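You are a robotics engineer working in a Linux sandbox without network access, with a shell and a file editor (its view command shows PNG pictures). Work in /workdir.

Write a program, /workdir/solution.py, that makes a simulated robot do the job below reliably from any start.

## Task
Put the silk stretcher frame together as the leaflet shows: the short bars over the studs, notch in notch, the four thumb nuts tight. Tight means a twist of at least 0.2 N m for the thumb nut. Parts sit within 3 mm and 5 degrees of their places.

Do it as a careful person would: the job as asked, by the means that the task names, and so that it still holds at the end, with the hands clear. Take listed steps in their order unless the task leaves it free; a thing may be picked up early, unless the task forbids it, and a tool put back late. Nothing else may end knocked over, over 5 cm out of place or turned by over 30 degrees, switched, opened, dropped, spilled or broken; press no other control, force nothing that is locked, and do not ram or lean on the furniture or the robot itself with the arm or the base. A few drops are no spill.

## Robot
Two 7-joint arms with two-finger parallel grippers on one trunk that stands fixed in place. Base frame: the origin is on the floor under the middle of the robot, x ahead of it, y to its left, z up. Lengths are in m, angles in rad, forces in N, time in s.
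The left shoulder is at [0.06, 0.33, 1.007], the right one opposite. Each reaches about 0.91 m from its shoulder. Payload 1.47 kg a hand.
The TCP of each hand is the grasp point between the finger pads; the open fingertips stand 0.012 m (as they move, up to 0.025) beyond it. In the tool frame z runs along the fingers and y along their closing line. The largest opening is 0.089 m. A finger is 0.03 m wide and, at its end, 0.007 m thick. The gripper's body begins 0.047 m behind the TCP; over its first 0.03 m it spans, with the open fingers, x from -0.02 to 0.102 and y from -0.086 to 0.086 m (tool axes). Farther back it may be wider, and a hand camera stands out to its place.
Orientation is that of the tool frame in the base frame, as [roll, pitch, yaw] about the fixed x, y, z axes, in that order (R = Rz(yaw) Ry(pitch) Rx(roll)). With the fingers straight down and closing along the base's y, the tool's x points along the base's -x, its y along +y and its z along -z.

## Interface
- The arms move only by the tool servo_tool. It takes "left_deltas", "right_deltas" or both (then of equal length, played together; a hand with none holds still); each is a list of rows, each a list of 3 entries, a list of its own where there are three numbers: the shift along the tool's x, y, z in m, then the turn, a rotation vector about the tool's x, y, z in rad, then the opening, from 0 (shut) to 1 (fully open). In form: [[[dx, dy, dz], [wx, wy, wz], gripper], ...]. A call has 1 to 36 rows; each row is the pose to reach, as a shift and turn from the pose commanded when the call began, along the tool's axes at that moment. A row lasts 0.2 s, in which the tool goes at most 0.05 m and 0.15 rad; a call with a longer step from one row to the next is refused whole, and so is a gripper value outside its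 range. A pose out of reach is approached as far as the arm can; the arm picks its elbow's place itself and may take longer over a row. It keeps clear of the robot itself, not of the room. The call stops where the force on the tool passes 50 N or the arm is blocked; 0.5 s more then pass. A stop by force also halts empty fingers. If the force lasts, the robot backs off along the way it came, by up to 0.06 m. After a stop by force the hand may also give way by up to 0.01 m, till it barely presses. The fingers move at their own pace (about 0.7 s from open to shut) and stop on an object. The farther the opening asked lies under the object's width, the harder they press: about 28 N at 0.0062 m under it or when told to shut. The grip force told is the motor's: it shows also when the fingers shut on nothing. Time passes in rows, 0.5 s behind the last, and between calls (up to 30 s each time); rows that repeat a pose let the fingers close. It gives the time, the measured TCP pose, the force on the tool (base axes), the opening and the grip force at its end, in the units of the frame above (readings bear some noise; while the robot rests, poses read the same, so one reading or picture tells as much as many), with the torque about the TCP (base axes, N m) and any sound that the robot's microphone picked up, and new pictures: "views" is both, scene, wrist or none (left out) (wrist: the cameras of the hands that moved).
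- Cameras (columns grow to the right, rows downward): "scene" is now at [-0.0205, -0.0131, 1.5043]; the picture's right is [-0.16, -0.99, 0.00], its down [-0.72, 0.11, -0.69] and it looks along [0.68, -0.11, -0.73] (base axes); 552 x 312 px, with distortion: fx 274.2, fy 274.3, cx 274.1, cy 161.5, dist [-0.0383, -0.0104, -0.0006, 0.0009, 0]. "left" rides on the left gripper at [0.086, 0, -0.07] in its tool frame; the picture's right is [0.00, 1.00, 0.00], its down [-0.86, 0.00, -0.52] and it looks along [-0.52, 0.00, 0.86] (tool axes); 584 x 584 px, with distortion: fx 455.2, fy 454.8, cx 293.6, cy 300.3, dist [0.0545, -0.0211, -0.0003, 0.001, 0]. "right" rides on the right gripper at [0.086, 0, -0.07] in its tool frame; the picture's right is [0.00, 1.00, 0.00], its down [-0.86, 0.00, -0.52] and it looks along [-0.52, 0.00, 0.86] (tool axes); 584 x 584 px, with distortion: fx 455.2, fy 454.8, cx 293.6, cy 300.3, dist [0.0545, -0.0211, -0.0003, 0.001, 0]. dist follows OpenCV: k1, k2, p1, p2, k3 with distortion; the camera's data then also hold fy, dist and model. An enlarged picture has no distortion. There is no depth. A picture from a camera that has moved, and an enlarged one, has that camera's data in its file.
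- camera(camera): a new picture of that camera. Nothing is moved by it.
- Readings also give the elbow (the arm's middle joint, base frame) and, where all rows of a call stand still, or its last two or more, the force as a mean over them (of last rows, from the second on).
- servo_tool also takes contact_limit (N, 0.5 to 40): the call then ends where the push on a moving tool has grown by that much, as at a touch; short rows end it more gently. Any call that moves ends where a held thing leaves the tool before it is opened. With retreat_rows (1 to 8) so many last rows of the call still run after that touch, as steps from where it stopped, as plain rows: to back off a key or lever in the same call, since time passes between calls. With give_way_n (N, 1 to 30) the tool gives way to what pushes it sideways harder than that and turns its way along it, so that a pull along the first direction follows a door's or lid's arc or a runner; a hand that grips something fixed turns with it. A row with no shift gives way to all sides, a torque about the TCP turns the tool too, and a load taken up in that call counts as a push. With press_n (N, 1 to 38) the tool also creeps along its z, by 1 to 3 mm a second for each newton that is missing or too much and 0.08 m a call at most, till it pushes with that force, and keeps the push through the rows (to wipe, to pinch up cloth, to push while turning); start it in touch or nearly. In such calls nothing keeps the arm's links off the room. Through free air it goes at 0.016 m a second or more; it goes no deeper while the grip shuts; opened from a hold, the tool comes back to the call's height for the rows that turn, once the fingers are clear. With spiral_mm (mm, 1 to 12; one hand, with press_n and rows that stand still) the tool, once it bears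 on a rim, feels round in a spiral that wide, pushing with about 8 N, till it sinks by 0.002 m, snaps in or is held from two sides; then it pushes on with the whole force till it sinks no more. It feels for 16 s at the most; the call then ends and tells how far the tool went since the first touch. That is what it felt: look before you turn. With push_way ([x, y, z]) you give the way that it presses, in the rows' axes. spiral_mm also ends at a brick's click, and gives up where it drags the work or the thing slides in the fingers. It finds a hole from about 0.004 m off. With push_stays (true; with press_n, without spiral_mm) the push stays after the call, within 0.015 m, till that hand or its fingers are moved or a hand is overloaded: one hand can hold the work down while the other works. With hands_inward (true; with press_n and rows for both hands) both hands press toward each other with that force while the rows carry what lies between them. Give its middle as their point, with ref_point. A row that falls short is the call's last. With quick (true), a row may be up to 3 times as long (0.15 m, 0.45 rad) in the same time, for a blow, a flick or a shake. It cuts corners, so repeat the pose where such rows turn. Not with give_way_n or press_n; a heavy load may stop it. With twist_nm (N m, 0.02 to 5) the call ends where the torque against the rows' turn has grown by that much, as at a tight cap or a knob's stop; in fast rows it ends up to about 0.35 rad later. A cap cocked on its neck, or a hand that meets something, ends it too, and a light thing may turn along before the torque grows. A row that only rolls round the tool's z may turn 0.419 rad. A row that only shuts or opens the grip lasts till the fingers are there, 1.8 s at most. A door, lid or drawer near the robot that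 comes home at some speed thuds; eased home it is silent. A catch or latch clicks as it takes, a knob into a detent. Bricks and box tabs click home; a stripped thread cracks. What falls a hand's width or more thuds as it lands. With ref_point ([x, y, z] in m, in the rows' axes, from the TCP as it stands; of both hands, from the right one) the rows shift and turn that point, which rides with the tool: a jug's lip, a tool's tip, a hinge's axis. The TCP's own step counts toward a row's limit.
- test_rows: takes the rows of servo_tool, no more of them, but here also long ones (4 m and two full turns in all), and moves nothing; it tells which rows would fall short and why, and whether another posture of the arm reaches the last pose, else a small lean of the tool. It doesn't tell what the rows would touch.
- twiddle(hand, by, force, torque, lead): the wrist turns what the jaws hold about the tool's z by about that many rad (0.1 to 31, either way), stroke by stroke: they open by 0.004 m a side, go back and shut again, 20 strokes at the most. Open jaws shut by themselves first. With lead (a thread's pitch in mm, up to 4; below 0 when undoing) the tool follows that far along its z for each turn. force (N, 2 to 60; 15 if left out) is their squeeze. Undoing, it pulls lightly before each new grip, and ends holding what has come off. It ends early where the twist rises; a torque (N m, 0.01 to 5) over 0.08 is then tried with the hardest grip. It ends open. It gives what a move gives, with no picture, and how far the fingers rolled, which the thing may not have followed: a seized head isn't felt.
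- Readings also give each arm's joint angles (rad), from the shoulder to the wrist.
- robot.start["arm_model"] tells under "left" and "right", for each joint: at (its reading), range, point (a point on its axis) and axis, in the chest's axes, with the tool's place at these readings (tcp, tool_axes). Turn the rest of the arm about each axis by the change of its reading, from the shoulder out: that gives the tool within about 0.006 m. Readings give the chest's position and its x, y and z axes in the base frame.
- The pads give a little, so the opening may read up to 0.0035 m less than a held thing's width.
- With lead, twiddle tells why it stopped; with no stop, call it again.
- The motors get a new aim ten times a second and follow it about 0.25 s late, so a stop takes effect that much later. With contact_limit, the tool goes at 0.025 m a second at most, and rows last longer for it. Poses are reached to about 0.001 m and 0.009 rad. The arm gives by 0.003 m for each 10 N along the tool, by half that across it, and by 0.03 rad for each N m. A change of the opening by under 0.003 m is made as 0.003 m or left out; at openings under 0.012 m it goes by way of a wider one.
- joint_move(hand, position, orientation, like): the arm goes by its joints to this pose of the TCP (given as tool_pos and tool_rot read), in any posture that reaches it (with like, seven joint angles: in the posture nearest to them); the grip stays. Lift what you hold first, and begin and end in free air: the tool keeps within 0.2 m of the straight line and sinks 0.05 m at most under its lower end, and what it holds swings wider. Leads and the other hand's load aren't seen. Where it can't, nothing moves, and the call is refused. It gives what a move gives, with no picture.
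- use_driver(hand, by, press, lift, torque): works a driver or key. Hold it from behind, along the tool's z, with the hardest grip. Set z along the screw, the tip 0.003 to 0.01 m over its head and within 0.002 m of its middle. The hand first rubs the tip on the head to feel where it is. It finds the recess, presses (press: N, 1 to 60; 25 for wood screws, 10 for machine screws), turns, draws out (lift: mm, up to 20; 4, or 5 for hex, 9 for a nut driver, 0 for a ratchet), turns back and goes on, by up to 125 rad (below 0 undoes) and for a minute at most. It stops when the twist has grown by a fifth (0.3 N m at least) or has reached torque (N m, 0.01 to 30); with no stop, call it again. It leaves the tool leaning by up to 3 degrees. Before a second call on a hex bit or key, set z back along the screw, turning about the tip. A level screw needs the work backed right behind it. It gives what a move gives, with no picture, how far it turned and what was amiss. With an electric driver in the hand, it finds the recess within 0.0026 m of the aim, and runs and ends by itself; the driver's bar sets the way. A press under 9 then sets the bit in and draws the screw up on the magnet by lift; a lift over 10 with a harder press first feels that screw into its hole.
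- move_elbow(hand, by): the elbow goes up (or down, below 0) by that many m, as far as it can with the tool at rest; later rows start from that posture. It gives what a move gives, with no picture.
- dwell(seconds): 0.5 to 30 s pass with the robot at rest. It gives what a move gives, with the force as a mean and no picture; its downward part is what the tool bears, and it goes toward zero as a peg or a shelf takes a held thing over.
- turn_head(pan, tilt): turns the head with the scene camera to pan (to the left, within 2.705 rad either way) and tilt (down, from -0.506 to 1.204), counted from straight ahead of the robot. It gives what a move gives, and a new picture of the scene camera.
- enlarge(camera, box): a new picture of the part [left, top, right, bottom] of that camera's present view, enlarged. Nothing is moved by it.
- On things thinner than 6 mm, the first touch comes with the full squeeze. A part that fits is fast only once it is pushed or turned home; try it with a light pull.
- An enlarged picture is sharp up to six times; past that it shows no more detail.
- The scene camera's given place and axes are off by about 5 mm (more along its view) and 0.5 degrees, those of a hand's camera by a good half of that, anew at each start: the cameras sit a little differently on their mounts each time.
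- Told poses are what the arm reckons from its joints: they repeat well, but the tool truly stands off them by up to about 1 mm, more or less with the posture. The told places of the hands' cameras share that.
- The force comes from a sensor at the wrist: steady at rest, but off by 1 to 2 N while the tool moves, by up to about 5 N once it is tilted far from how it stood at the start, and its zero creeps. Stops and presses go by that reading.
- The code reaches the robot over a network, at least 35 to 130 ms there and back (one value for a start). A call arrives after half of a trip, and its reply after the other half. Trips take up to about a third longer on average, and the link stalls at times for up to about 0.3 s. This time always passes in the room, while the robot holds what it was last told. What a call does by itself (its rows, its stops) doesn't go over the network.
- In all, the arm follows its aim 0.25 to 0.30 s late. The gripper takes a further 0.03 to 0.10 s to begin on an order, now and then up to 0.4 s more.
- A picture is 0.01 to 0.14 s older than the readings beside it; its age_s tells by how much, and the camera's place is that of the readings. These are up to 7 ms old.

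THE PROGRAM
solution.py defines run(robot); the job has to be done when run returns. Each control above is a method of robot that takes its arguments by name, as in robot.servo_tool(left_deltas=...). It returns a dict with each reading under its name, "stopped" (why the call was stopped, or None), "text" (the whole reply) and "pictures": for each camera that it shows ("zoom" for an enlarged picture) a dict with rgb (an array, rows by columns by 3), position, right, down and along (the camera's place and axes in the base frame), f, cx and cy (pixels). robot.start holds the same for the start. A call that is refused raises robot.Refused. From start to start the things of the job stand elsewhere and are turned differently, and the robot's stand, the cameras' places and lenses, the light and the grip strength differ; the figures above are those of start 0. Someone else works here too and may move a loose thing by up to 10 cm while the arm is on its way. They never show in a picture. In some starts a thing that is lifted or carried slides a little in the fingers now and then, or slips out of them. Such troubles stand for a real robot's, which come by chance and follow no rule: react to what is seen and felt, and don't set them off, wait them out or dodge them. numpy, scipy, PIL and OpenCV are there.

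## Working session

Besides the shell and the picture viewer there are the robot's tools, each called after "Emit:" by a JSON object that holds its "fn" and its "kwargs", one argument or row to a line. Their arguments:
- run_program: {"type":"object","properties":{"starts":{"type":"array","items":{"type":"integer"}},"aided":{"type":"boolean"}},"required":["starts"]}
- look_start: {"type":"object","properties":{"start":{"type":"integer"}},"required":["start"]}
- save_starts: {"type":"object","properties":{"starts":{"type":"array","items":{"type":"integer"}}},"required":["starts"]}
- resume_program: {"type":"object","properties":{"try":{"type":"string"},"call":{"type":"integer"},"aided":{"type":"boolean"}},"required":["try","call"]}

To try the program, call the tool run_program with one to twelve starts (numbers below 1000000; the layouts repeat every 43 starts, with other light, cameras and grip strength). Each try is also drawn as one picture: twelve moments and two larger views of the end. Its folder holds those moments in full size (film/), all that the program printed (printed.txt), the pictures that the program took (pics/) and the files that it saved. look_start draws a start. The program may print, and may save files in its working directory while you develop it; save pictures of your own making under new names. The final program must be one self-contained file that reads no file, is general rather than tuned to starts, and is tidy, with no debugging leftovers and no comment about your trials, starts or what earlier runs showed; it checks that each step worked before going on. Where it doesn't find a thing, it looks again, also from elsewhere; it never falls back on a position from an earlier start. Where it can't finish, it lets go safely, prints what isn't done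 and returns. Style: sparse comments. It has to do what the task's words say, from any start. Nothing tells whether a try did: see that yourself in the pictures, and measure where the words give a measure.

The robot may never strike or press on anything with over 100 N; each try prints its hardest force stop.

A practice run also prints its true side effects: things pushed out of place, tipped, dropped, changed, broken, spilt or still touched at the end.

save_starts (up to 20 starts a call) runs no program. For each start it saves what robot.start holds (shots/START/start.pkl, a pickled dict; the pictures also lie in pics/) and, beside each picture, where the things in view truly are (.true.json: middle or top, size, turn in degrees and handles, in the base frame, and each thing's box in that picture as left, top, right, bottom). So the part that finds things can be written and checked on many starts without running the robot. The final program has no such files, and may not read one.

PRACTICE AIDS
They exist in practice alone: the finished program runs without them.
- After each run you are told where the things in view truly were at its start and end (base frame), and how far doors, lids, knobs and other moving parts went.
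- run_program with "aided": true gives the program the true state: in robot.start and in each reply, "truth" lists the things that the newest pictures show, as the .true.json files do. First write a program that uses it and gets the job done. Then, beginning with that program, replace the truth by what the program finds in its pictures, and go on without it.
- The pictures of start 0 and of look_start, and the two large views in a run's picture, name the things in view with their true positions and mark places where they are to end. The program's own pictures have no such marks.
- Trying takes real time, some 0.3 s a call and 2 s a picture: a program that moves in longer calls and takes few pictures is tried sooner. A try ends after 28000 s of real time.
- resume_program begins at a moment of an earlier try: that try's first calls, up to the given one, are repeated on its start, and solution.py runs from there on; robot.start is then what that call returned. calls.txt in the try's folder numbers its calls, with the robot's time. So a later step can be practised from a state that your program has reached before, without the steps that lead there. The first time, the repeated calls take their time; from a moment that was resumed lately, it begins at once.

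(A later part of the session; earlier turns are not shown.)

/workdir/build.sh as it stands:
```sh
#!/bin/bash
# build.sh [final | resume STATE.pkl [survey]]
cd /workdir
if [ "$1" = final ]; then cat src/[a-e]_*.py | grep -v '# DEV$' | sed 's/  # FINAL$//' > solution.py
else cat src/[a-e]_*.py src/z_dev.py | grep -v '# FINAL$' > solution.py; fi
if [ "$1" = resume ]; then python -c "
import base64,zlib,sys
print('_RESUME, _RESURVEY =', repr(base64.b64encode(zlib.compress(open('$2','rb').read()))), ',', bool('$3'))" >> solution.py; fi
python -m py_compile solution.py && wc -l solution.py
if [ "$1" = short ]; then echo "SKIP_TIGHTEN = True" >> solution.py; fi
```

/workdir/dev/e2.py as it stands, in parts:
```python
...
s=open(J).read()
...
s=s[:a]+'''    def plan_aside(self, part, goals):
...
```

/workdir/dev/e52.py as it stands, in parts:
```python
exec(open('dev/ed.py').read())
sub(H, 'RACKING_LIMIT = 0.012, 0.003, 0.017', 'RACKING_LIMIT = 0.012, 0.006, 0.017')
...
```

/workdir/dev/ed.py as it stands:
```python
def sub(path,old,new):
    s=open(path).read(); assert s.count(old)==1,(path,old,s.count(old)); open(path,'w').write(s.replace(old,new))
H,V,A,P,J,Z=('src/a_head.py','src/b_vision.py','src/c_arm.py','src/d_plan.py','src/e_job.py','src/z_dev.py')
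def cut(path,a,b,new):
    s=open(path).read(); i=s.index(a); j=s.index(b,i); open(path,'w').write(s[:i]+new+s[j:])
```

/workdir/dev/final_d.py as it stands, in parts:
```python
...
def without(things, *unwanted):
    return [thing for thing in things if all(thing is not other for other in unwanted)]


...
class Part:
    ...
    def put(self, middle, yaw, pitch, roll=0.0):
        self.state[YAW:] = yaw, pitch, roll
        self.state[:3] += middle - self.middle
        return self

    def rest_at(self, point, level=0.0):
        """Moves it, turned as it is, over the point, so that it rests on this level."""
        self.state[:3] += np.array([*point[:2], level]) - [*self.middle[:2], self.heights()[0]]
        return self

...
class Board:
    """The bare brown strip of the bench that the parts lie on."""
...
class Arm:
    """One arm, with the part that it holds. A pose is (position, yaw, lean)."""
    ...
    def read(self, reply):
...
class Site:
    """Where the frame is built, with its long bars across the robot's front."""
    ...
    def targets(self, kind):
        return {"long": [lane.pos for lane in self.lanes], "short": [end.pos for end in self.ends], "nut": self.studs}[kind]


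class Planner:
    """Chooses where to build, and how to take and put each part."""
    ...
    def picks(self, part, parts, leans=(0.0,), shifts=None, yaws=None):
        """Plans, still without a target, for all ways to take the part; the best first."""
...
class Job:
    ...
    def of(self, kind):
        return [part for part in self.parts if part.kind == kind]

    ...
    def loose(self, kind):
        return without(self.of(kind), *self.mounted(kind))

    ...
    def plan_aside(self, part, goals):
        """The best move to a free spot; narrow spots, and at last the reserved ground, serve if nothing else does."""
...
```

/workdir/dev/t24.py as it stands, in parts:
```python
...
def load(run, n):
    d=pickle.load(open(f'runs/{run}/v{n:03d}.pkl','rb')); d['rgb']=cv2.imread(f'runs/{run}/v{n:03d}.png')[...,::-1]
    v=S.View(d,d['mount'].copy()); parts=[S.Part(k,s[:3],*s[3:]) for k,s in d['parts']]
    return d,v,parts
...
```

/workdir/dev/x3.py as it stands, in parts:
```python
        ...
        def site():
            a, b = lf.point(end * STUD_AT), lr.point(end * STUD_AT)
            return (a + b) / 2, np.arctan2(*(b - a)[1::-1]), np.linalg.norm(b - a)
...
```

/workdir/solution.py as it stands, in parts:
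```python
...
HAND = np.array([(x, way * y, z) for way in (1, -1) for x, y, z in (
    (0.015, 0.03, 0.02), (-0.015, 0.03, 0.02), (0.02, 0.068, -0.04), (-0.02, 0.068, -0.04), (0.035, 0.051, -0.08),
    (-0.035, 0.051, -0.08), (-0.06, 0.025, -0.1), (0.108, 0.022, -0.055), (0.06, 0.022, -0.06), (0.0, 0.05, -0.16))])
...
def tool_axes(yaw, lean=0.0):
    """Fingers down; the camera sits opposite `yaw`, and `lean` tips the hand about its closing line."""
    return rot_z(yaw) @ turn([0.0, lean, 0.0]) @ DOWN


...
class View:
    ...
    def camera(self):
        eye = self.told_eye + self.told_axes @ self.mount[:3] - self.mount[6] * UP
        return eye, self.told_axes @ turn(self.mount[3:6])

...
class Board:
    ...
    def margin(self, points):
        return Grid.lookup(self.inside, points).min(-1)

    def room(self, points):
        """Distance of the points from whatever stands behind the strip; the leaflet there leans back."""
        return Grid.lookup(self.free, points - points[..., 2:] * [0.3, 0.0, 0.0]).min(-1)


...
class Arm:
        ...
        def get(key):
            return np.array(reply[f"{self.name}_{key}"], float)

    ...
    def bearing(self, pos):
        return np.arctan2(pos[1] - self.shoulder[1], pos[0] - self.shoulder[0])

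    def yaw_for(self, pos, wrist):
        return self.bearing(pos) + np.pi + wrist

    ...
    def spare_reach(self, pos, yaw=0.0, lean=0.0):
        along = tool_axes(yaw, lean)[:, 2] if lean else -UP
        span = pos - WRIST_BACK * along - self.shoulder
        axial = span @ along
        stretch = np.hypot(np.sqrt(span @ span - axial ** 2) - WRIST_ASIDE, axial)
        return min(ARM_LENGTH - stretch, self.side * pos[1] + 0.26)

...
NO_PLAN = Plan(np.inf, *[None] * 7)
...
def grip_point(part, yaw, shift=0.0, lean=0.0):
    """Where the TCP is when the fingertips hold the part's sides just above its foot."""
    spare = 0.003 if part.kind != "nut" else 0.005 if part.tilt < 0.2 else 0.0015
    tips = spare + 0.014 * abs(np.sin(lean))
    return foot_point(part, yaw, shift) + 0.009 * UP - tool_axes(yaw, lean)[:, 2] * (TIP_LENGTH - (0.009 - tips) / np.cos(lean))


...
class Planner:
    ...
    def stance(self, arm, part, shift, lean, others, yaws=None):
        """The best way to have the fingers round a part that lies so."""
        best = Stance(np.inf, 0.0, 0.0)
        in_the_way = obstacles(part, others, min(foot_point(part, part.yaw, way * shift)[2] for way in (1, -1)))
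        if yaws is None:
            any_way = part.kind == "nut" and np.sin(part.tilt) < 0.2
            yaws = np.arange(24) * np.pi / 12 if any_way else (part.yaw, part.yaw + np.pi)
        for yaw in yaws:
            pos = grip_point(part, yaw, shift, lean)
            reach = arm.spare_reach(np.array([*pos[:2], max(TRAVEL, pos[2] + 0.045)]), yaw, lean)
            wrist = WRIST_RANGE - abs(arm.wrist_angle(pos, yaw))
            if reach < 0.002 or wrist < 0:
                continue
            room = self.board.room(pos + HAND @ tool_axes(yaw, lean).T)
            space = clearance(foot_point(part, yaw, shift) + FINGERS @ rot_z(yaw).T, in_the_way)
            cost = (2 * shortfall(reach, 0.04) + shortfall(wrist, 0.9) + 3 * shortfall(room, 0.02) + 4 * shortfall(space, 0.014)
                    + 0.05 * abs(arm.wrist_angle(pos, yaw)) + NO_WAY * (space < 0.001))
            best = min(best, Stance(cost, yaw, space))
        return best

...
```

Emit:
{"fn": "run_program", "kwargs": {
  "starts": [8000,8003,8007,8010,8014,8017,8021,8025,8028,8032,8035,8039]
}}

```text
start 8000: the program ran to its end; ended at 873 s after 385 calls; force stops 0; side effects: none; picture: runs/056_start8000/film.png
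truly, at the start (base frame, m): long frame bar middle [0.537, -0.117, 0.914], turned -83.0 degrees; long frame bar middle [0.45, -0.162, 0.914], turned -93.0 degrees; short frame bar middle [0.459, 0.075, 0.909], turned 6.0 degrees; short frame bar middle [0.335, -0.187, 0.909], turned -93.0 degrees; thumb nut middle [0.348, 0.236, 0.907], turned 67.0 degrees; thumb nut middle [0.575, -0.369, 0.907], turned -174.0 degrees; thumb nut middle [0.339, 0.139, 0.907], turned -6.0 degrees; thumb nut middle [0.39, -0.174, 0.907], turned -81.0 degrees; frame leaflet middle [0.699, -0.2, 1.02], turned -90.0 degrees
truly, at the end (base frame, m): long frame bar middle [0.486, -0.116, 0.914], turned -90.0 degrees; long frame bar middle [0.356, -0.116, 0.914], turned -90.0 degrees; short frame bar middle [0.42, -0.001, 0.909], turned 0.0 degrees; short frame bar middle [0.422, -0.231, 0.909], turned 180.0 degrees; thumb nut middle [0.485, -0.001, 0.925], turned 119.0 degrees; thumb nut middle [0.355, -0.001, 0.925], turned 84.0 degrees; thumb nut middle [0.356, -0.231, 0.925], turned 86.0 degrees; thumb nut middle [0.487, -0.231, 0.925], turned -25.0 degrees
Setback: the fingers met something beside a short bar.
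The frame is together and its four thumb nuts are tight.

start 8003: the program ran to its end; ended at 745 s after 338 calls; force stops 0; side effects: none; picture: runs/056_start8003/film.png
truly, at the start (base frame, m): long frame bar middle [0.535, -0.172, 0.914], turned -81.0 degrees; long frame bar middle [0.427, -0.199, 0.914], turned 91.0 degrees; short frame bar middle [0.517, 0.016, 0.909], turned 5.0 degrees; short frame bar middle [0.475, -0.406, 0.909], turned -9.0 degrees; thumb nut middle [0.579, 0.111, 0.907], turned 99.0 degrees; thumb nut middle [0.542, -0.475, 0.907], turned -107.0 degrees; thumb nut middle [0.478, 0.105, 0.907], turned 112.0 degrees; thumb nut middle [0.45, -0.475, 0.907], turned -8.0 degrees; frame leaflet middle [0.749, -0.25, 1.02], turned -90.0 degrees
truly, at the end (base frame, m): long frame bar middle [0.537, -0.178, 0.914], turned -90.0 degrees; long frame bar middle [0.407, -0.179, 0.914], turned 90.0 degrees; short frame bar middle [0.473, -0.064, 0.909], turned 0.0 degrees; short frame bar middle [0.471, -0.293, 0.909], turned 0.0 degrees; thumb nut middle [0.407, -0.064, 0.925], turned -97.0 degrees; thumb nut middle [0.537, -0.293, 0.925], turned -13.0 degrees; thumb nut middle [0.538, -0.063, 0.925], turned -180.0 degrees; thumb nut middle [0.406, -0.294, 0.925], turned 137.0 degrees
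The frame is together and its four thumb nuts are tight.

start 8007: the program ran to its end; ended at 894 s after 406 calls; force stops 0; side effects: none; picture: runs/056_start8007/film.png
truly, at the start (base frame, m): long frame bar middle [0.513, -0.107, 0.914], turned -87.0 degrees; long frame bar middle [0.331, -0.112, 0.914], turned 91.0 degrees; short frame bar middle [0.425, 0.104, 0.909], turned 6.0 degrees; short frame bar middle [0.484, -0.361, 0.909], turned 172.0 degrees; thumb nut middle [0.454, -0.156, 0.907], turned 157.0 degrees; thumb nut middle [0.455, -0.42, 0.907], turned 82.0 degrees; thumb nut middle [0.407, -0.034, 0.907], turned -139.0 degrees; thumb nut middle [0.456, -0.293, 0.907], turned -98.0 degrees; frame leaflet middle [0.699, -0.2, 1.02], turned -90.0 degrees
truly, at the end (base frame, m): long frame bar middle [0.481, 0.148, 0.914], turned -90.0 degrees; long frame bar middle [0.351, 0.15, 0.914], turned 90.0 degrees; short frame bar middle [0.416, 0.264, 0.909], turned -1.0 degrees; short frame bar middle [0.416, 0.034, 0.909], turned 179.0 degrees; thumb nut middle [0.482, 0.263, 0.925], turned -90.0 degrees; thumb nut middle [0.481, 0.033, 0.925], turned -145.0 degrees; thumb nut middle [0.351, 0.265, 0.925], turned 17.0 degrees; thumb nut middle [0.351, 0.035, 0.925], turned 30.0 degrees
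Setback: a short bar is not where it should be.
The frame is together and its four thumb nuts are tight.

start 8010: the program ran to its end; ended at 1018 s after 465 calls; force stops 0; side effects: none; picture: runs/056_start8010/film.png
truly, at the start (base frame, m): long frame bar middle [0.529, -0.154, 0.914], turned -90.0 degrees; long frame bar middle [0.435, -0.179, 0.914], turned -86.0 degrees; short frame bar middle [0.36, 0.011, 0.909], turned -101.0 degrees; short frame bar middle [0.481, -0.385, 0.909], turned 6.0 degrees; thumb nut middle [0.316, -0.214, 0.907], turned 53.0 degrees; thumb nut middle [0.351, -0.464, 0.907], turned -42.0 degrees; thumb nut middle [0.432, 0.037, 0.907], turned -123.0 degrees; thumb nut middle [0.339, -0.276, 0.907], turned -52.0 degrees
truly, at the end (base frame, m): long frame bar middle [0.355, 0.221, 0.914], turned -90.0 degrees; long frame bar middle [0.485, 0.221, 0.914], turned -90.0 degrees; short frame bar middle [0.421, 0.336, 0.909], turned 0.0 degrees; short frame bar middle [0.419, 0.106, 0.909], turned 0.0 degrees; thumb nut middle [0.355, 0.336, 0.925], turned -102.0 degrees; thumb nut middle [0.485, 0.106, 0.925], turned 108.0 degrees; thumb nut middle [0.485, 0.336, 0.925], turned -1.0 degrees; thumb nut middle [0.354, 0.106, 0.925], turned 66.0 degrees
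Setback: the long bar slipped out of the fingers.
Setback: the thumb nut slipped out of the fingers.
Setback: the thumb nut slipped out of the fingers.
The frame is together and its four thumb nuts are tight.

start 8014: the program ran to its end; ended at 1038 s after 448 calls; force stops 0; side effects: none; picture: runs/056_start8014/film.png
truly, at the start (base frame, m): long frame bar middle [0.597, -0.096, 0.914], turned -89.0 degrees; long frame bar middle [0.527, -0.084, 0.914], turned -91.0 degrees; short frame bar middle [0.423, -0.025, 0.909], turned -107.0 degrees; short frame bar middle [0.512, -0.319, 0.909], turned -1.0 degrees; thumb nut middle [0.594, 0.278, 0.907], turned 99.0 degrees; thumb nut middle [0.456, -0.19, 0.907], turned -50.0 degrees; thumb nut middle [0.538, 0.106, 0.907], turned -133.0 degrees; thumb nut middle [0.396, -0.381, 0.907], turned 15.0 degrees; frame leaflet middle [0.749, -0.2, 1.02], turned -90.0 degrees
truly, at the end (base frame, m): long frame bar middle [0.535, 0.002, 0.914], turned -90.0 degrees; long frame bar middle [0.405, 0.001, 0.914], turned -90.0 degrees; short frame bar middle [0.47, 0.117, 0.909], turned 0.0 degrees; short frame bar middle [0.47, -0.113, 0.909], turned 0.0 degrees; thumb nut middle [0.405, 0.116, 0.925], turned -18.0 degrees; thumb nut middle [0.535, -0.113, 0.925], turned 37.0 degrees; thumb nut middle [0.535, 0.117, 0.925], turned -59.0 degrees; thumb nut middle [0.405, -0.114, 0.925], turned 146.0 degrees
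Setback: the long bar slipped out of the fingers.
Setback: the long bar slipped out of the fingers.
Setback: the long bar slipped out of the fingers.
Setback: the thumb nut slipped out of the fingers.
The frame is together and its four thumb nuts are tight.

start 8017: the program ran to its end; ended at 970 s after 471 calls; force stops 0; side effects: none; picture: runs/056_start8017/film.png
truly, at the start (base frame, m): long frame bar middle [0.69, -0.076, 0.914], turned -92.0 degrees; long frame bar middle [0.595, -0.077, 0.914], turned -85.0 degrees; short frame bar middle [0.579, 0.204, 0.909], turned 93.0 degrees; short frame bar middle [0.582, -0.282, 0.909], turned -11.0 degrees; thumb nut middle [0.479, -0.032, 0.907], turned -85.0 degrees; thumb nut middle [0.531, -0.136, 0.907], turned -152.0 degrees; thumb nut middle [0.657, 0.116, 0.907], turned 122.0 degrees; thumb nut middle [0.692, -0.345, 0.907], turned 0.0 degrees
truly, at the end (base frame, m): long frame bar middle [0.497, -0.069, 0.914], turned -92.0 degrees; long frame bar middle [0.627, -0.073, 0.914], turned -91.0 degrees; short frame bar middle [0.565, 0.044, 0.909], turned 179.0 degrees; short frame bar middle [0.559, -0.186, 0.909], turned -1.0 degrees; thumb nut middle [0.501, 0.046, 0.925], turned 62.0 degrees; thumb nut middle [0.624, -0.188, 0.925], turned -67.0 degrees; thumb nut middle [0.63, 0.042, 0.925], turned -154.0 degrees; thumb nut middle [0.493, -0.184, 0.925], turned 170.0 degrees
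Setback: the thumb nut slipped out of the fingers.
Setback: a thumb nut has stuck above the bar.
The frame is together and its four thumb nuts are tight.

start 8021: the program ran to its end; ended at 930 s after 451 calls; force stops 0; side effects: none; picture: runs/056_start8021/film.png
truly, at the start (base frame, m): long frame bar middle [0.588, -0.114, 0.914], turned -94.0 degrees; long frame bar middle [0.472, -0.149, 0.914], turned 77.0 degrees; short frame bar middle [0.459, 0.085, 0.909], turned -10.0 degrees; short frame bar middle [0.499, -0.388, 0.909], turned 2.0 degrees; thumb nut middle [0.6, 0.107, 0.907], turned -30.0 degrees; thumb nut middle [0.363, -0.093, 0.907], turned -55.0 degrees; thumb nut middle [0.592, 0.221, 0.907], turned -135.0 degrees; thumb nut middle [0.654, -0.437, 0.907], turned -105.0 degrees; frame leaflet middle [0.749, -0.2, 1.02], turned -90.0 degrees
truly, at the end (base frame, m): long frame bar middle [0.536, -0.122, 0.914], turned -90.0 degrees; long frame bar middle [0.407, -0.12, 0.914], turned 90.0 degrees; short frame bar middle [0.472, -0.006, 0.909], turned -1.0 degrees; short frame bar middle [0.471, -0.236, 0.909], turned -1.0 degrees; thumb nut middle [0.537, -0.007, 0.925], turned 177.0 degrees; thumb nut middle [0.406, -0.235, 0.925], turned -8.0 degrees; thumb nut middle [0.408, -0.005, 0.925], turned 104.0 degrees; thumb nut middle [0.535, -0.237, 0.925], turned 90.0 degrees
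Setback: the long bar slipped out of the fingers.
Setback: the long bar slipped out of the fingers.
The frame is together and its four thumb nuts are tight.

start 8025: the program ran to its end; ended at 818 s after 373 calls; force stops 0; side effects: none; picture: runs/056_start8025/film.png
truly, at the start (base frame, m): long frame bar middle [0.696, -0.132, 0.914], turned 94.0 degrees; long frame bar middle [0.54, -0.154, 0.914], turned 106.0 degrees; short frame bar middle [0.502, 0.107, 0.909], turned 120.0 degrees; short frame bar middle [0.59, -0.335, 0.909], turned 0.0 degrees; thumb nut middle [0.64, 0.234, 0.907], turned 131.0 degrees; thumb nut middle [0.491, -0.416, 0.907], turned 14.0 degrees; thumb nut middle [0.685, 0.087, 0.907], turned 55.0 degrees; thumb nut middle [0.683, -0.38, 0.907], turned 101.0 degrees
truly, at the end (base frame, m): long frame bar middle [0.493, -0.09, 0.914], turned 89.0 degrees; long frame bar middle [0.622, -0.09, 0.914], turned 89.0 degrees; short frame bar middle [0.559, 0.025, 0.909], turned 180.0 degrees; short frame bar middle [0.556, -0.205, 0.909], turned 0.0 degrees; thumb nut middle [0.494, 0.025, 0.925], turned -114.0 degrees; thumb nut middle [0.491, -0.205, 0.925], turned 167.0 degrees; thumb nut middle [0.624, 0.025, 0.925], turned -122.0 degrees; thumb nut middle [0.621, -0.205, 0.925], turned -139.0 degrees
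The frame is together and its four thumb nuts are tight.

start 8028: the program ran to its end; ended at 843 s after 369 calls; force stops 0; side effects: none; picture: runs/056_start8028/film.png
truly, at the start (base frame, m): long frame bar middle [0.527, -0.036, 0.914], turned -96.0 degrees; long frame bar middle [0.443, 0.026, 0.914], turned -98.0 degrees; short frame bar middle [0.442, 0.322, 0.909], turned 34.0 degrees; short frame bar middle [0.455, -0.25, 0.909], turned -13.0 degrees; thumb nut middle [0.372, 0.027, 0.907], turned -94.0 degrees; thumb nut middle [0.339, -0.04, 0.907], turned -97.0 degrees; thumb nut middle [0.374, 0.078, 0.907], turned 43.0 degrees; thumb nut middle [0.564, -0.326, 0.907], turned 89.0 degrees; frame leaflet middle [0.699, -0.1, 1.02], turned -90.0 degrees
truly, at the end (base frame, m): long frame bar middle [0.485, -0.16, 0.914], turned -91.0 degrees; long frame bar middle [0.355, -0.157, 0.914], turned -91.0 degrees; short frame bar middle [0.418, -0.273, 0.909], turned 179.0 degrees; short frame bar middle [0.422, -0.044, 0.909], turned -1.0 degrees; thumb nut middle [0.357, -0.042, 0.925], turned 49.0 degrees; thumb nut middle [0.483, -0.275, 0.925], turned -10.0 degrees; thumb nut middle [0.487, -0.045, 0.925], turned 137.0 degrees; thumb nut middle [0.353, -0.272, 0.925], turned -141.0 degrees
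The frame is together and its four thumb nuts are tight.

start 8032: the program ran to its end; ended at 644 s after 343 calls; force stops 0; side effects: none; picture: runs/056_start8032/film.png
truly, at the start (base frame, m): long frame bar middle [0.467, -0.217, 0.914], turned -86.0 degrees; long frame bar middle [0.569, -0.137, 0.914], turned -90.0 degrees; short frame bar middle [0.631, -0.089, 0.909], turned -93.0 degrees; short frame bar middle [0.547, -0.461, 0.909], turned -5.0 degrees; thumb nut middle [0.52, 0.073, 0.907], turned -110.0 degrees; thumb nut middle [0.618, 0.136, 0.907], turned -74.0 degrees; thumb nut middle [0.646, -0.328, 0.907], turned -128.0 degrees
truly, at the end (base frame, m): long frame bar middle [0.455, -0.109, 0.914], turned -91.0 degrees; long frame bar middle [0.585, -0.111, 0.914], turned -91.0 degrees; short frame bar middle [0.521, 0.004, 0.909], turned -1.0 degrees; short frame bar middle [0.518, -0.225, 0.909], turned -1.0 degrees; thumb nut middle [0.584, -0.226, 0.931], turned 129.0 degrees; thumb nut middle [0.74, -0.536, 0.911], turned 72.0 degrees; thumb nut middle [0.586, 0.004, 0.931], turned -141.0 degrees; thumb nut middle [0.454, -0.224, 0.931], turned 7.0 degrees
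Setback: the long bar slipped out of the fingers.
Setback: the long bar slipped out of the fingers.
Setback: the short bar slipped out of the fingers.
Setback: the thumb nut slipped out of the fingers.
Setback: a thumb nut is out of reach.
Setback: a thumb nut is out of reach.
Setback: a thumb nut is out of reach.
Setback: a thumb nut is out of reach.
Setback: a thumb nut is out of reach.
Setback: a thumb nut is out of reach.
Not done. Left are thumb nuts to put on: 1, thumb nuts to tighten: 4.

start 8035: the program ran to its end; ended at 744 s after 343 calls; force stops 0; side effects: none; picture: runs/056_start8035/film.png
truly, at the start (base frame, m): long frame bar middle [0.542, -0.165, 0.914], turned -87.0 degrees; long frame bar middle [0.465, -0.194, 0.914], turned 87.0 degrees; short frame bar middle [0.494, 0.031, 0.909], turned -6.0 degrees; short frame bar middle [0.529, -0.379, 0.909], turned 1.0 degrees; thumb nut middle [0.433, 0.162, 0.907], turned 37.0 degrees; thumb nut middle [0.397, -0.401, 0.907], turned -13.0 degrees; thumb nut middle [0.443, 0.103, 0.907], turned -62.0 degrees; thumb nut middle [0.531, -0.448, 0.907], turned 104.0 degrees; frame leaflet middle [0.749, -0.25, 1.02], turned -90.0 degrees
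truly, at the end (base frame, m): long frame bar middle [0.535, -0.156, 0.914], turned -89.0 degrees; long frame bar middle [0.405, -0.156, 0.914], turned 90.0 degrees; short frame bar middle [0.468, -0.041, 0.909], turned 0.0 degrees; short frame bar middle [0.47, -0.271, 0.909], turned 0.0 degrees; thumb nut middle [0.533, -0.041, 0.925], turned 108.0 degrees; thumb nut middle [0.536, -0.271, 0.925], turned 86.0 degrees; thumb nut middle [0.404, -0.041, 0.925], turned 45.0 degrees; thumb nut middle [0.405, -0.271, 0.925], turned -110.0 degrees
The frame is together and its four thumb nuts are tight.

start 8039: the program ran to its end; ended at 1147 s after 516 calls; force stops 0; side effects: none; picture: runs/056_start8039/film.png
truly, at the start (base frame, m): long frame bar middle [0.552, -0.122, 0.914], turned -89.0 degrees; long frame bar middle [0.476, -0.129, 0.914], turned -94.0 degrees; short frame bar middle [0.32, 0.121, 0.909], turned -98.0 degrees; short frame bar middle [0.396, -0.178, 0.909], turned -96.0 degrees; thumb nut middle [0.341, -0.036, 0.907], turned 68.0 degrees; thumb nut middle [0.392, -0.333, 0.907], turned -45.0 degrees; thumb nut middle [0.434, 0.074, 0.907], turned 22.0 degrees; thumb nut middle [0.329, -0.392, 0.907], turned -2.0 degrees; frame leaflet middle [0.699, -0.2, 1.02], turned -90.0 degrees
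truly, at the end (base frame, m): long frame bar middle [0.486, -0.153, 0.914], turned -90.0 degrees; long frame bar middle [0.356, -0.152, 0.914], turned -90.0 degrees; short frame bar middle [0.42, -0.268, 0.909], turned 180.0 degrees; short frame bar middle [0.422, -0.038, 0.909], turned 0.0 degrees; thumb nut middle [0.357, -0.037, 0.925], turned 95.0 degrees; thumb nut middle [0.485, -0.268, 0.925], turned 62.0 degrees; thumb nut middle [0.487, -0.038, 0.925], turned 105.0 degrees; thumb nut middle [0.356, -0.267, 0.925], turned 151.0 degrees
Setback: the short bar slipped out of the fingers.
Setback: the thumb nut slipped out of the fingers.
Setback: the thumb nut slipped out of the fingers.
Setback: the thumb nut slipped out of the fingers.
The frame is together and its four thumb nuts are tight.
```

View /workdir/runs/056_start8032/film.png

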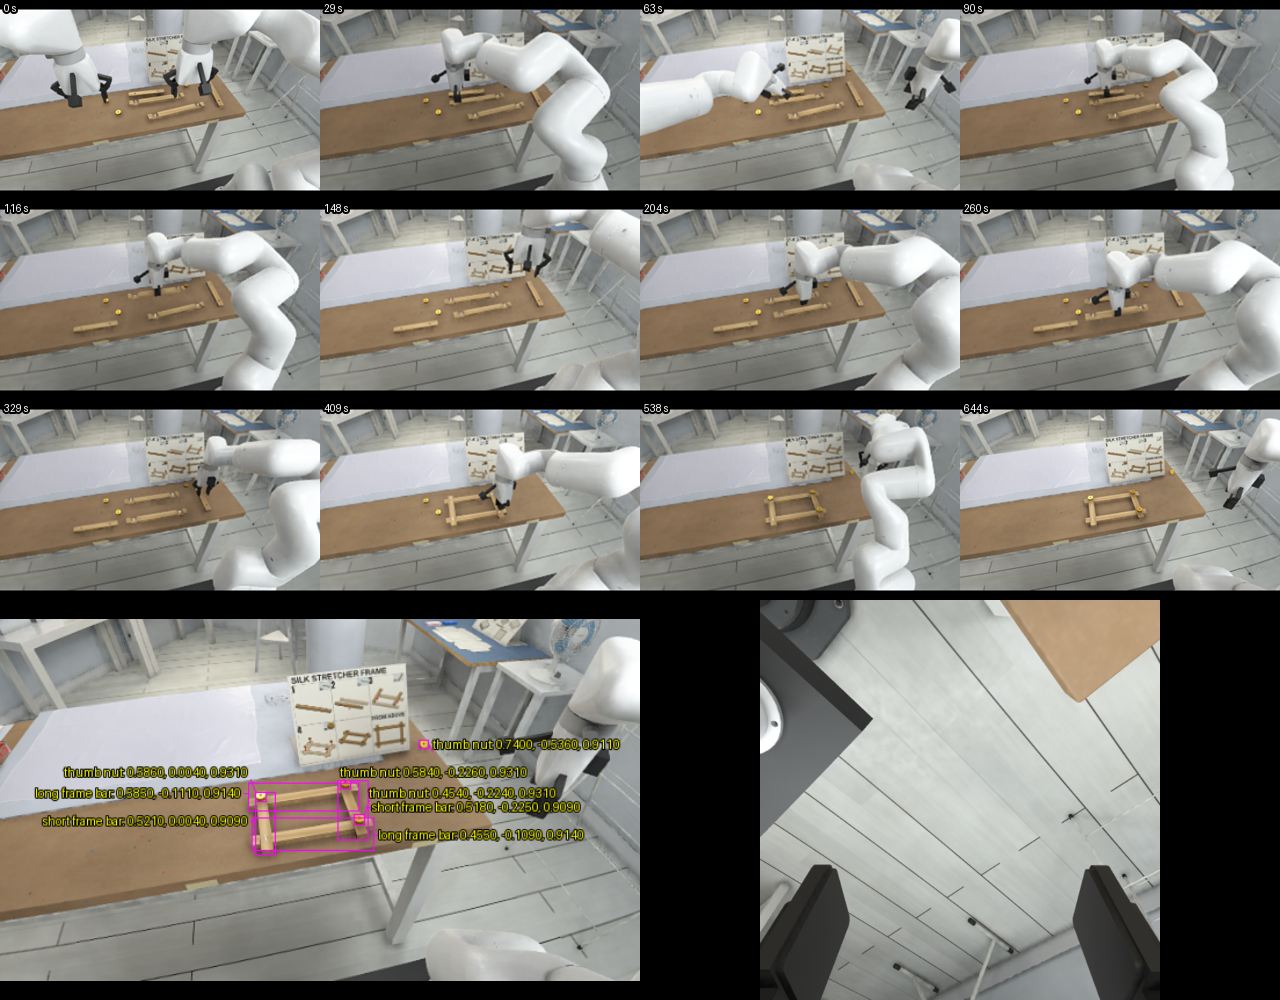

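```bash
cd /workdir; sed -n '/^def foot_point/,/^def clearance/p;/    def spots/,/^def rolls/p' solution.py; grep -n "^LEANS\|^GRIP\|_LEAN" solution.py
```

```text
def foot_point(part, yaw, shift):
    """The level of the part's foot, so far from its middle toward `yaw`."""
    if part.kind == "nut":
        return np.array([*part.middle[:2], part.heights()[0]]) + shift * heading(yaw)
    return part.point(shift * np.cos(part.yaw - yaw), 0.0, 0.009) - 0.009 * UP


def grip_point(part, yaw, shift=0.0, lean=0.0):
    """Where the TCP is when the fingertips hold the part's sides just above its foot."""
    spare = 0.003 if part.kind != "nut" else 0.005 if part.tilt < 0.2 else 0.0015
    tips = spare + 0.014 * abs(np.sin(lean))
    return foot_point(part, yaw, shift) + 0.009 * UP - tool_axes(yaw, lean)[:, 2] * (TIP_LENGTH - (0.009 - tips) / np.cos(lean))


def clearance(points, parts):
    def spots(self, part, parts, reserved, gap=0.028):
        """Places for the part with this gap to the others and to the reserved ground, the nearest first."""
        others = without(parts, part) + reserved
        xs, ys = self.board.front + np.arange(0.035, 0.25, 0.015), np.arange(-0.54, 0.5, 0.015)
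        for x, y in sorted(itertools.product(xs, ys), key=lambda point: apart(point, part.pos)):
            for yaw in (0.0,) if part.kind == "nut" else (np.pi / 2, 0.0):
                spot = Part(part.kind, [x, y, 0.0], yaw)
                rim = spot.rim()
                if clearance(rim, others) > gap and self.board.margin(rim) > gap - 0.008:
                    yield spot

    def spot_cost(self, part, spot):
        return 2 * apart(spot.pos, part.pos) + 3 * shortfall(self.board.margin(spot.rim()), 0.07)

    def detour(self, part, goals, parts, spots):
        """The best move of the part to one of the spots from which some arm can bring it to one of the goals."""
        picks = self.picks(part, parts, (0.0, 0.25, 0.45))
        carriers = [arm for arm in self.arms if any(arm.reaches(goal) for goal in goals)]
        plans, fallback = [], []
        for spot in spots:
            if not any(plan.arm.reaches(spot.pos) for plan in picks):
                continue
            found = plans if any(arm.reaches(spot.pos) for arm in carriers) and apart(spot.pos, part.pos) > 0.01 else fallback
            if len(found) < 25:
                plan = self.complete(picks, spot, parts)
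                onward = 0.5 * (not all(arm.reaches(spot.pos) for arm in carriers)) + NO_GAIN * (found is fallback)
                found.append(plan._replace(cost=plan.cost + onward + self.spot_cost(part, spot)))
            if len(plans) >= 25 and min(plan.cost for plan in plans) < picks[0].cost + 6:
                break
        return min(plans + fallback, key=lambda plan: plan.cost, default=NO_PLAN)

    def tipping(self, nut, parts, spots):
        """The best move that tips a nut toward upright, by a quarter turn at most, and lays it on one of the spots."""
        others = without(parts, nut)
        needed = nut.tilt - (np.pi / 2 if nut.tilt > 1.9 else 0.0)
        start = np.clip(GREATEST_LEAN - needed, -0.2 if nut.tilt > 1.9 else -0.35, 0.0)
        forward = None if np.sin(nut.tilt) < 0.2 else [nut.yaw]
        options = [(plan, min(start + needed, GREATEST_LEAN)) for plan in self.picks(nut, parts, (start,), (-0.004,), forward)]
        options += [(plan._replace(cost=plan.cost + 30), 0.0) for plan in self.picks(nut, parts)[:2]]
        best = NO_PLAN
        for spot, (plan, lean), yaw in itertools.product(spots, options, (np.pi / 2, -np.pi / 2)):
            cost = plan.cost + self.spot_cost(nut, spot) + 10 * shortfall(self.board.margin(spot.rim()), 0.1)
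            hand = Part("short", spot.pos + 0.12 * heading(yaw), yaw)
            if cost < best.cost and (lean < 0.6 or clearance(hand.rim(), others) > 0.055):
                pitch = nut.copy().square_to(plan.pick.yaw).pitch + lean - plan.lean
                target = Part("nut", spot.pos, yaw, pitch).rest_at(spot.pos)
                place = self.stance(plan.arm, target, plan.shift, lean, others, [yaw])
                if cost + place.cost < best.cost:
                    best = plan._replace(cost=cost + place.cost, target=target, place=place)
        return best

    def safety(self, point):
        """How far from the bench's edges a part would land that fell here, as far as that matters."""
        return min(self.board.margin(point[None]), EDGE_ROOM)

    def way_in(self, arm, parts):
        """The level shift, clear of everything, that best takes the held part away from the bench's edges."""
        def leeway(shift):
            pos = arm.pos + shift
            return np.minimum(0.008, [clearance(outline + shift[:2], others), self.board.room(pos + HAND @ arm.axes.T),
                                      arm.spare_reach(pos + 0.05 * UP, arm.yaw, arm.lean)])

        others, tips = without(parts, arm.load), arm.pos + TIP_LENGTH * arm.axes[:, 2] + FINGERS @ rot_z(arm.yaw).T
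        outline = np.vstack([arm.load.rim(), tips[:, :2]])
        shifts, least = [np.zeros(3)], leeway(np.zeros(3))
        for way in ring(1, 16):
            shifts += itertools.takewhile(lambda shift: (leeway(shift) >= least).all(), np.outer(np.arange(1, 12), 0.005 * way))
        return max(shifts, key=lambda shift: self.safety(arm.load.middle + shift) - 0.3 * np.linalg.norm(shift))

    def way_out(self, part, parts):
        """The direction in which a part slides best into the open."""
        others = obstacles(part, without(parts, part), part.heights()[0])

        def gain(way):
            rims = [part.rim() + step * way[:2] for step in (0.005, 0.015, 0.03)]
            return sum(min(clearance(rim, others), self.board.margin(rim)) for rim in rims)

        return max(ring(1, 24), key=gain)


def rolls(start, end, opening):
44:WRIST_RANGE, GREATEST_LEAN, ELBOW_SWING = 2.7, 1.15, 0.16
935:GRIP_SHIFTS = {"long": (0, 0.02, -0.02, 0.04, -0.04), "short": (0, 0.025, -0.025), "nut": (0, 0.006, -0.006)}
1110:        start = np.clip(GREATEST_LEAN - needed, -0.2 if nut.tilt > 1.9 else -0.35, 0.0)
1112:        options = [(plan, min(start + needed, GREATEST_LEAN)) for plan in self.picks(nut, parts, (start,), (-0.004,), forward)]
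```

```bash
cd /workdir; python - <<'E'
exec(open('dev/ed.py').read())
sub(P,'''picks = self.picks(part, parts, (0.0, 0.25, 0.45))''','''picks = self.picks(part, parts, REACH_LEANS)''')
sub(P,'''        options += [(plan._replace(cost=plan.cost + 30), 0.0) for plan in self.picks(nut, parts)[:2]]
''','''        # Where it cannot be tipped, it is only brought elsewhere; to reach it the fingers may have to close a little aslant.
        aslant = [nut.yaw + way + slant for way in (0.0, np.pi) for slant in (-0.4, 0.4)]
        plain = self.picks(nut, parts, REACH_LEANS) or self.picks(nut, parts, REACH_LEANS, yaws=aslant)
        options += [(plan._replace(cost=plan.cost + 30), plan.lean) for plan in plain[:2]]
''')
sub(P,'''GRIP_SHIFTS = {''','''REACH_LEANS = (0.0, 0.25, 0.45)
GRIP_SHIFTS = {''')
E
./build.sh final; cp solution.py dev/cand.py; cp dev/final_d.py solution.py
cat > dev/t28.py <<'E'
import sys, pickle, numpy as np, importlib, time
sys.path.insert(0,'dev')
from multiprocessing import Pool
def job_from(S,path):
    d=pickle.load(open(path,'rb'))
    job=S.Job.__new__(S.Job); job.arms=[]
    for st in d['arms']:
        a=S.Arm.__new__(S.Arm); a.__dict__.update(st); a.load=None; job.arms.append(a)
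    job.board=S.Board.__new__(S.Board); job.board.__dict__.update(d['board'])
    job.parts=[S.Part(k,s[:3],*s[3:]) for k,s in d['parts']]; job.tight=[]
    job.site=S.Site(*d['site']); job.planner=S.Planner(job.arms,job.board)
    return job
def row(a):
    name,xy,tilt=a
    S=importlib.import_module(name); job=job_from(S,'runs/054_start4076/state_202.pkl')
    nut=max(job.of('nut'),key=lambda n:n.pos[0]); job.parts=S.without(job.parts,*[n for n in job.loose('nut') if n is not nut])
    out=[]
    for yaw in np.arange(12)*np.pi/6:
        nut.put(nut.middle,yaw,-tilt).rest_at(xy)
        p=job.plan_aside(nut,job.site.targets('nut'))
        out.append('  -    ' if p.cost>=50 else f'{p.cost:2.0f}/{p.lean:+.1f}')
    return f'{name:8s}{xy} {tilt:.1f} '+' '.join(out)
if __name__=='__main__':
    with Pool(4) as p:
        for l in p.map(row,[(n,xy,t) for xy in ((0.74,-0.536),(0.78,-0.53),(0.66,-0.45)) for t in (0.8,np.pi/2,np.pi) for n in ('final_d','cand')]): print(l)
E
time python dev/t28.py
```

```text
1881 solution.py
final_d (0.74, -0.536) 0.8   -       -       -       -       -       -       -       -       -       -       -       -    
cand    (0.74, -0.536) 0.8 34/+0.5 41/+0.5 41/+0.5   -       -     45/+0.2 34/+0.5 41/+0.5 41/+0.5   -       -     45/+0.2
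final_d (0.74, -0.536) 1.6   -      5/-0.3   -       -       -       -       -       -       -     31/-0.3 29/-0.3   -    
cand    (0.74, -0.536) 1.6 34/+0.5  5/-0.3 41/+0.5   -       -     45/+0.2 34/+0.5 41/+0.5 41/+0.5 31/-0.3 29/-0.3 45/+0.2
final_d (0.74, -0.536) 3.1  5/-0.2  5/-0.2  5/-0.2  5/-0.2  5/-0.2  5/-0.2  5/-0.2  5/-0.2  5/-0.2  5/-0.2  5/-0.2  5/-0.2
cand    (0.74, -0.536) 3.1  5/-0.2  5/-0.2  5/-0.2  5/-0.2  5/-0.2  5/-0.2  5/-0.2  5/-0.2  5/-0.2  5/-0.2  5/-0.2  5/-0.2
final_d (0.78, -0.53) 0.8   -       -       -       -       -       -       -       -       -       -       -       -    
cand    (0.78, -0.53) 0.8 48/+0.5   -       -       -       -       -     48/+0.5   -       -       -       -       -    
final_d (0.78, -0.53) 1.6   -     12/-0.3   -       -       -       -       -       -       -       -       -       -    
cand    (0.78, -0.53) 1.6 48/+0.5 12/-0.3   -       -       -       -     48/+0.5   -       -       -       -       -    
final_d (0.78, -0.53) 3.1   -       -       -       -       -       -       -       -       -       -       -       -    
cand    (0.78, -0.53) 3.1 48/+0.5 48/+0.5 48/+0.5 48/+0.5 48/+0.5 48/+0.5 48/+0.5 48/+0.5 48/+0.5 48/+0.5 48/+0.5 48/+0.5
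final_d (0.66, -0.45) 0.8 43/+0.0  3/+0.0  3/+0.0  3/+0.0  3/+0.0  9/+0.0 18/+0.0 16/+0.0 13/+0.0  3/+0.0  3/+0.0 37/+0.0
cand    (0.66, -0.45) 0.8 32/+0.2  3/+0.0  3/+0.0  3/+0.0  3/+0.0  9/+0.0 18/+0.0 16/+0.0 13/+0.0  3/+0.0  3/+0.0 32/+0.2
final_d (0.66, -0.45) 1.6 43/+0.0  5/-0.3  4/-0.3  4/-0.3 10/-0.3 37/+0.0 43/+0.0 31/+0.0 31/+0.0  5/-0.3  5/-0.3 37/+0.0
cand    (0.66, -0.45) 1.6 32/+0.2  5/-0.3  4/-0.3  4/-0.3 10/-0.3 32/+0.2 32/+0.2 31/+0.0 31/+0.0  5/-0.3  5/-0.3 32/+0.2
final_d (0.66, -0.45) 3.1  3/-0.2  3/-0.2  3/-0.2  3/-0.2  3/-0.2  3/-0.2  3/-0.2  3/-0.2  3/-0.2  3/-0.2  3/-0.2  3/-0.2
cand    (0.66, -0.45) 3.1  3/-0.2  3/-0.2  3/-0.2  3/-0.2  3/-0.2  3/-0.2  3/-0.2  3/-0.2  3/-0.2  3/-0.2  3/-0.2  3/-0.2
real	1m49.328s
user	3m33.349s
sys	0m0.180s
```

```bash
cd /workdir; sed -n '/^def shortfall/,/^$/p;/^class Board/,/^def peaks/p' solution.py; cat > dev/t29.py <<'E'
from t28 import *
import cand as S
job=job_from(S,'runs/054_start4076/state_202.pkl')
nut=max(job.of('nut'),key=lambda n:n.pos[0]); job.parts=S.without(job.parts,*[n for n in job.loose('nut') if n is not nut])
arm=job.arms[1]
for xy in ((0.74,-0.536),(0.78,-0.53)):
  nut.put(nut.middle,0,-0.8).rest_at(xy)
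  print(xy,'bearing',round(arm.bearing(nut.pos),2),'margin',job.board.margin(nut.pos[None]))
  for lean in (0.25,0.45,0.65):
    out=[]
    for w in np.arange(-1.5,1.51,0.3):
        yaw=arm.yaw_for(nut.pos,w); pos=S.grip_point(nut,yaw,0,lean)
        reach=arm.spare_reach(np.array([*pos[:2],max(S.TRAVEL,pos[2]+0.045)]),yaw,lean); room=job.board.room(pos+S.HAND@S.tool_axes(yaw,lean).T)
        out.append(f'{w:+.1f}:{reach*1e3:3.0f}/{room*1e3:3.0f}')
    print(' ',lean,' '.join(out))
E
cd dev && sed -i "s#'runs/054#'/workdir/runs/054#" t28.py t29.py && python t29.py
```

```text
class Board:
    """The bare brown strip of the bench that the parts lie on."""

    def __init__(self, views):
        votes = np.zeros((2,) + Grid.points.shape[:2])
        for view in views:
            layers, sharpness = Grid.flatten(view, 0.0)
            votes += [sharpness * (layers[..., WARM] > 60) * (layers[..., LIGHT] > 40), sharpness]
        labels, count = ndimage.label(ndimage.binary_opening(votes[0] > 0.4 * votes[1], iterations=3))
        if not count:
            raise Setback("the bench is not in view")
        mask = ndimage.binary_fill_holes(labels == 1 + np.argmax(np.bincount(labels.ravel())[1:]))
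        self.front = np.median(Grid.xs[np.argmax(mask, 0)[mask.any(0)]])
        right = np.percentile(Grid.ys[np.argmax(mask, 1)[mask.any(1)]], 30)
        behind = ~mask & (Grid.points[..., 0] > self.front + 0.2) & (Grid.points[..., 1] > right + 0.04)
        self.inside, self.free = Grid.depth(mask), -Grid.depth(behind)

    def margin(self, points):
        return Grid.lookup(self.inside, points).min(-1)

    def room(self, points):
        """Distance of the points from whatever stands behind the strip; the leaflet there leans back."""
        return Grid.lookup(self.free, points - points[..., 2:] * [0.3, 0.0, 0.0]).min(-1)


def peaks(score, floor, apart, limit):
def shortfall(value, wanted):
    return max(0.0, 1.0 - value / wanted) ** 2

(0.74, -0.536) bearing -0.29 margin 0.034
  0.25 -1.5:-18/-28 -1.2:  2/-27 -0.9: 20/-28 -0.6: 35/-31 -0.3: 44/-20 +0.0: 47/-20 +0.3: 44/ -5 +0.6: 35/-23 +0.9: 20/-35 +1.2:  2/-28 +1.5:-18/-36
  0.45 -1.5:-16/-38 -1.2: 20/-37 -0.9: 53/-37 -0.6: 78/-25 -0.3: 95/-23 +0.0:101/ -8 +0.3: 95/  7 +0.6: 78/ -6 +0.9: 52/-13 +1.2: 20/ -4 +1.5:-17/-12
  0.65 -1.5:-15/-55 -1.2: 36/-40 -0.9: 82/-45 -0.6:118/-25 -0.3:142/-15 +0.0:149/  8 +0.3:141/ 10 +0.6:118/ 13 +0.9: 81/ 15 +1.2: 35/ 23 +1.5:-16/ 17
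(0.78, -0.53) bearing -0.27 margin 0.013716293
  0.25 -1.5:-53/-62 -1.2:-32/-49 -0.9:-14/-50 -0.6: -0/-53 -0.3:  9/-47 +0.0: 12/-43 +0.3:  9/-38 +0.6: -0/-45 +0.9:-15/-56 +1.2:-33/-59 +1.5:-53/-58
  0.45 -1.5:-51/-75 -1.2:-15/-66 -0.9: 18/-58 -0.6: 43/-58 -0.3: 60/-44 +0.0: 65/-41 +0.3: 60/-24 +0.6: 43/-28 +0.9: 17/-35 +1.2:-15/-35 +1.5:-51/-34
  0.65 -1.5:-50/-85 -1.2:  1/-78 -0.9: 47/-66 -0.6: 83/-59 -0.3:106/-47 +0.0:114/-30 +0.3:106/-12 +0.6: 82/ -9 +0.9: 46/-11 +1.2: -0/ -9 +1.5:-51/ -6
```

```bash
cd /workdir; python - <<'E'
exec(open('dev/ed.py').read())
cut(P,'''        # Where it cannot be tipped''','''        best = NO_PLAN
        for spot, (plan, lean), yaw''','''        # Where it cannot be tipped, it is only brought elsewhere, if need be gripped from any side.
        for penalty, yaws in ((30, None), (34, ANY_YAW)):
            options += [(plan._replace(cost=plan.cost + penalty), plan.lean) for plan in self.picks(nut, parts, REACH_LEANS, yaws=yaws)[:2]]
''')
sub(P,'''REACH_LEANS = (0.0, 0.25, 0.45)
''','''REACH_LEANS, ANY_YAW = (0.0, 0.25, 0.45, 0.65), np.arange(24) * np.pi / 12
''')
sub(P,'''yaws = np.arange(24) * np.pi / 12 if any_way''','''yaws = ANY_YAW if any_way''')
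open(Z,'a').write('''

_run = run


def run(robot):
    """Test only: a resumed try may begin without the hands' pictures."""
    pictures = dict(robot.start.get("pictures") or {})
    for side in ("left", "right"):
        if side not in pictures and not _RESUME_STATE():
            pictures[side] = robot.camera(camera=side)["pictures"][side]
    robot.start["pictures"] = pictures
    _run(robot)


def _RESUME_STATE():
    return bool(_RESUME)
''')
E
./build.sh final; cp solution.py dev/cand.py; ./build.sh; cd dev; sed -i "s/for n in ('final_d','cand')/for n in ('cand',)/; s/for t in (0.8,np.pi\/2,np.pi)/for t in (0.8,np.pi\/2)/" t28.py; python t28.py; cd ..; awk '$2>528 && $2<566' runs/056_start8032/calls.txt | tr '\n' ';'
```

```text
1880 solution.py
2108 solution.py
cand    (0.74, -0.536) 0.8 34/+0.5 34/+0.7 35/+0.7 38/+0.7 38/+0.7 38/+0.7 34/+0.5 34/+0.7 35/+0.7 38/+0.7 38/+0.7 38/+0.7
cand    (0.74, -0.536) 1.6 34/+0.5  5/-0.3 35/+0.7 38/+0.7 38/+0.7 38/+0.7 34/+0.5 34/+0.7 35/+0.7 31/-0.3 29/-0.3 38/+0.7
cand    (0.78, -0.53) 0.8 42/+0.7 41/+0.7 45/+0.7 45/+0.7 45/+0.7 45/+0.7 42/+0.7 41/+0.7 45/+0.7 45/+0.7 45/+0.7 45/+0.7
cand    (0.78, -0.53) 1.6 42/+0.7 12/-0.3 45/+0.7 45/+0.7 45/+0.7 45/+0.7 42/+0.7 41/+0.7 45/+0.7 45/+0.7 45/+0.7 45/+0.7
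cand    (0.66, -0.45) 0.8 32/+0.2  3/+0.0  3/+0.0  3/+0.0  3/+0.0  9/+0.0 18/+0.0 16/+0.0 13/+0.0  3/+0.0  3/+0.0 32/+0.2
cand    (0.66, -0.45) 1.6 32/+0.2  5/-0.3  4/-0.3  4/-0.3 10/-0.3 32/+0.2 32/+0.2 31/+0.0 31/+0.0  5/-0.3  5/-0.3 32/+0.2
285 528.2 s servo_tool;286 528.3 s camera;287 530.6 s servo_tool;288 530.7 s camera;289 535.8 s servo_tool;290 535.9 s camera;291 538.1 s servo_tool;292 538.2 s camera;293 542.7 s servo_tool;294 543.9 s servo_tool;295 547.5 s servo_tool;296 551.8 s servo_tool;297 551.9 s camera;298 554.1 s servo_tool;299 554.2 s camera;300 559.3 s servo_tool;301 563.5 s servo_tool;302 563.6 s camera;303 565.9 s servo_tool;304 565.9 s camera;
```

Emit:
{"fn": "resume_program", "kwargs": {
  "try": "056_start8032",
  "call": 297
}}

```text
start 8032: the program ran to its end; ended at 1945 s after 632 calls; force stops 0; side effects: none; picture: runs/057_start8032/film.png
truly, at the start (base frame, m): long frame bar middle [0.467, -0.217, 0.914], turned -86.0 degrees; long frame bar middle [0.569, -0.137, 0.914], turned -90.0 degrees; short frame bar middle [0.631, -0.089, 0.909], turned -93.0 degrees; short frame bar middle [0.547, -0.461, 0.909], turned -5.0 degrees; thumb nut middle [0.52, 0.073, 0.907], turned -110.0 degrees; thumb nut middle [0.618, 0.136, 0.907], turned -74.0 degrees; thumb nut middle [0.646, -0.328, 0.907], turned -128.0 degrees
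truly, at the end (base frame, m): long frame bar middle [0.455, -0.109, 0.914], turned -91.0 degrees; long frame bar middle [0.585, -0.111, 0.914], turned -91.0 degrees; short frame bar middle [0.521, 0.004, 0.909], turned -1.0 degrees; short frame bar middle [0.518, -0.225, 0.909], turned -1.0 degrees; thumb nut middle [0.584, -0.226, 0.931], turned 129.0 degrees; thumb nut middle [0.74, -0.536, 0.911], turned 72.0 degrees; thumb nut middle [0.586, 0.004, 0.931], turned -141.0 degrees; thumb nut middle [0.454, -0.224, 0.931], turned 7.0 degrees
Setback: the right camera could not be calibrated.
Setback: the right camera could not be calibrated.
Setback: the left camera could not be calibrated.
Setback: the right camera could not be calibrated.
Setback: the left camera could not be calibrated.
Setback: the right camera could not be calibrated.
Setback: a bar is not to be seen.
Setback: a bar is not to be seen.
Setback: a bar is not to be seen.
Setback: a bar is not to be seen.
Setback: a bar is not to be seen.
Setback: a bar is not to be seen.
Not done. Left are short bars to seat: 2, thumb nuts to put on: 4, thumb nuts to tighten: 4.
```

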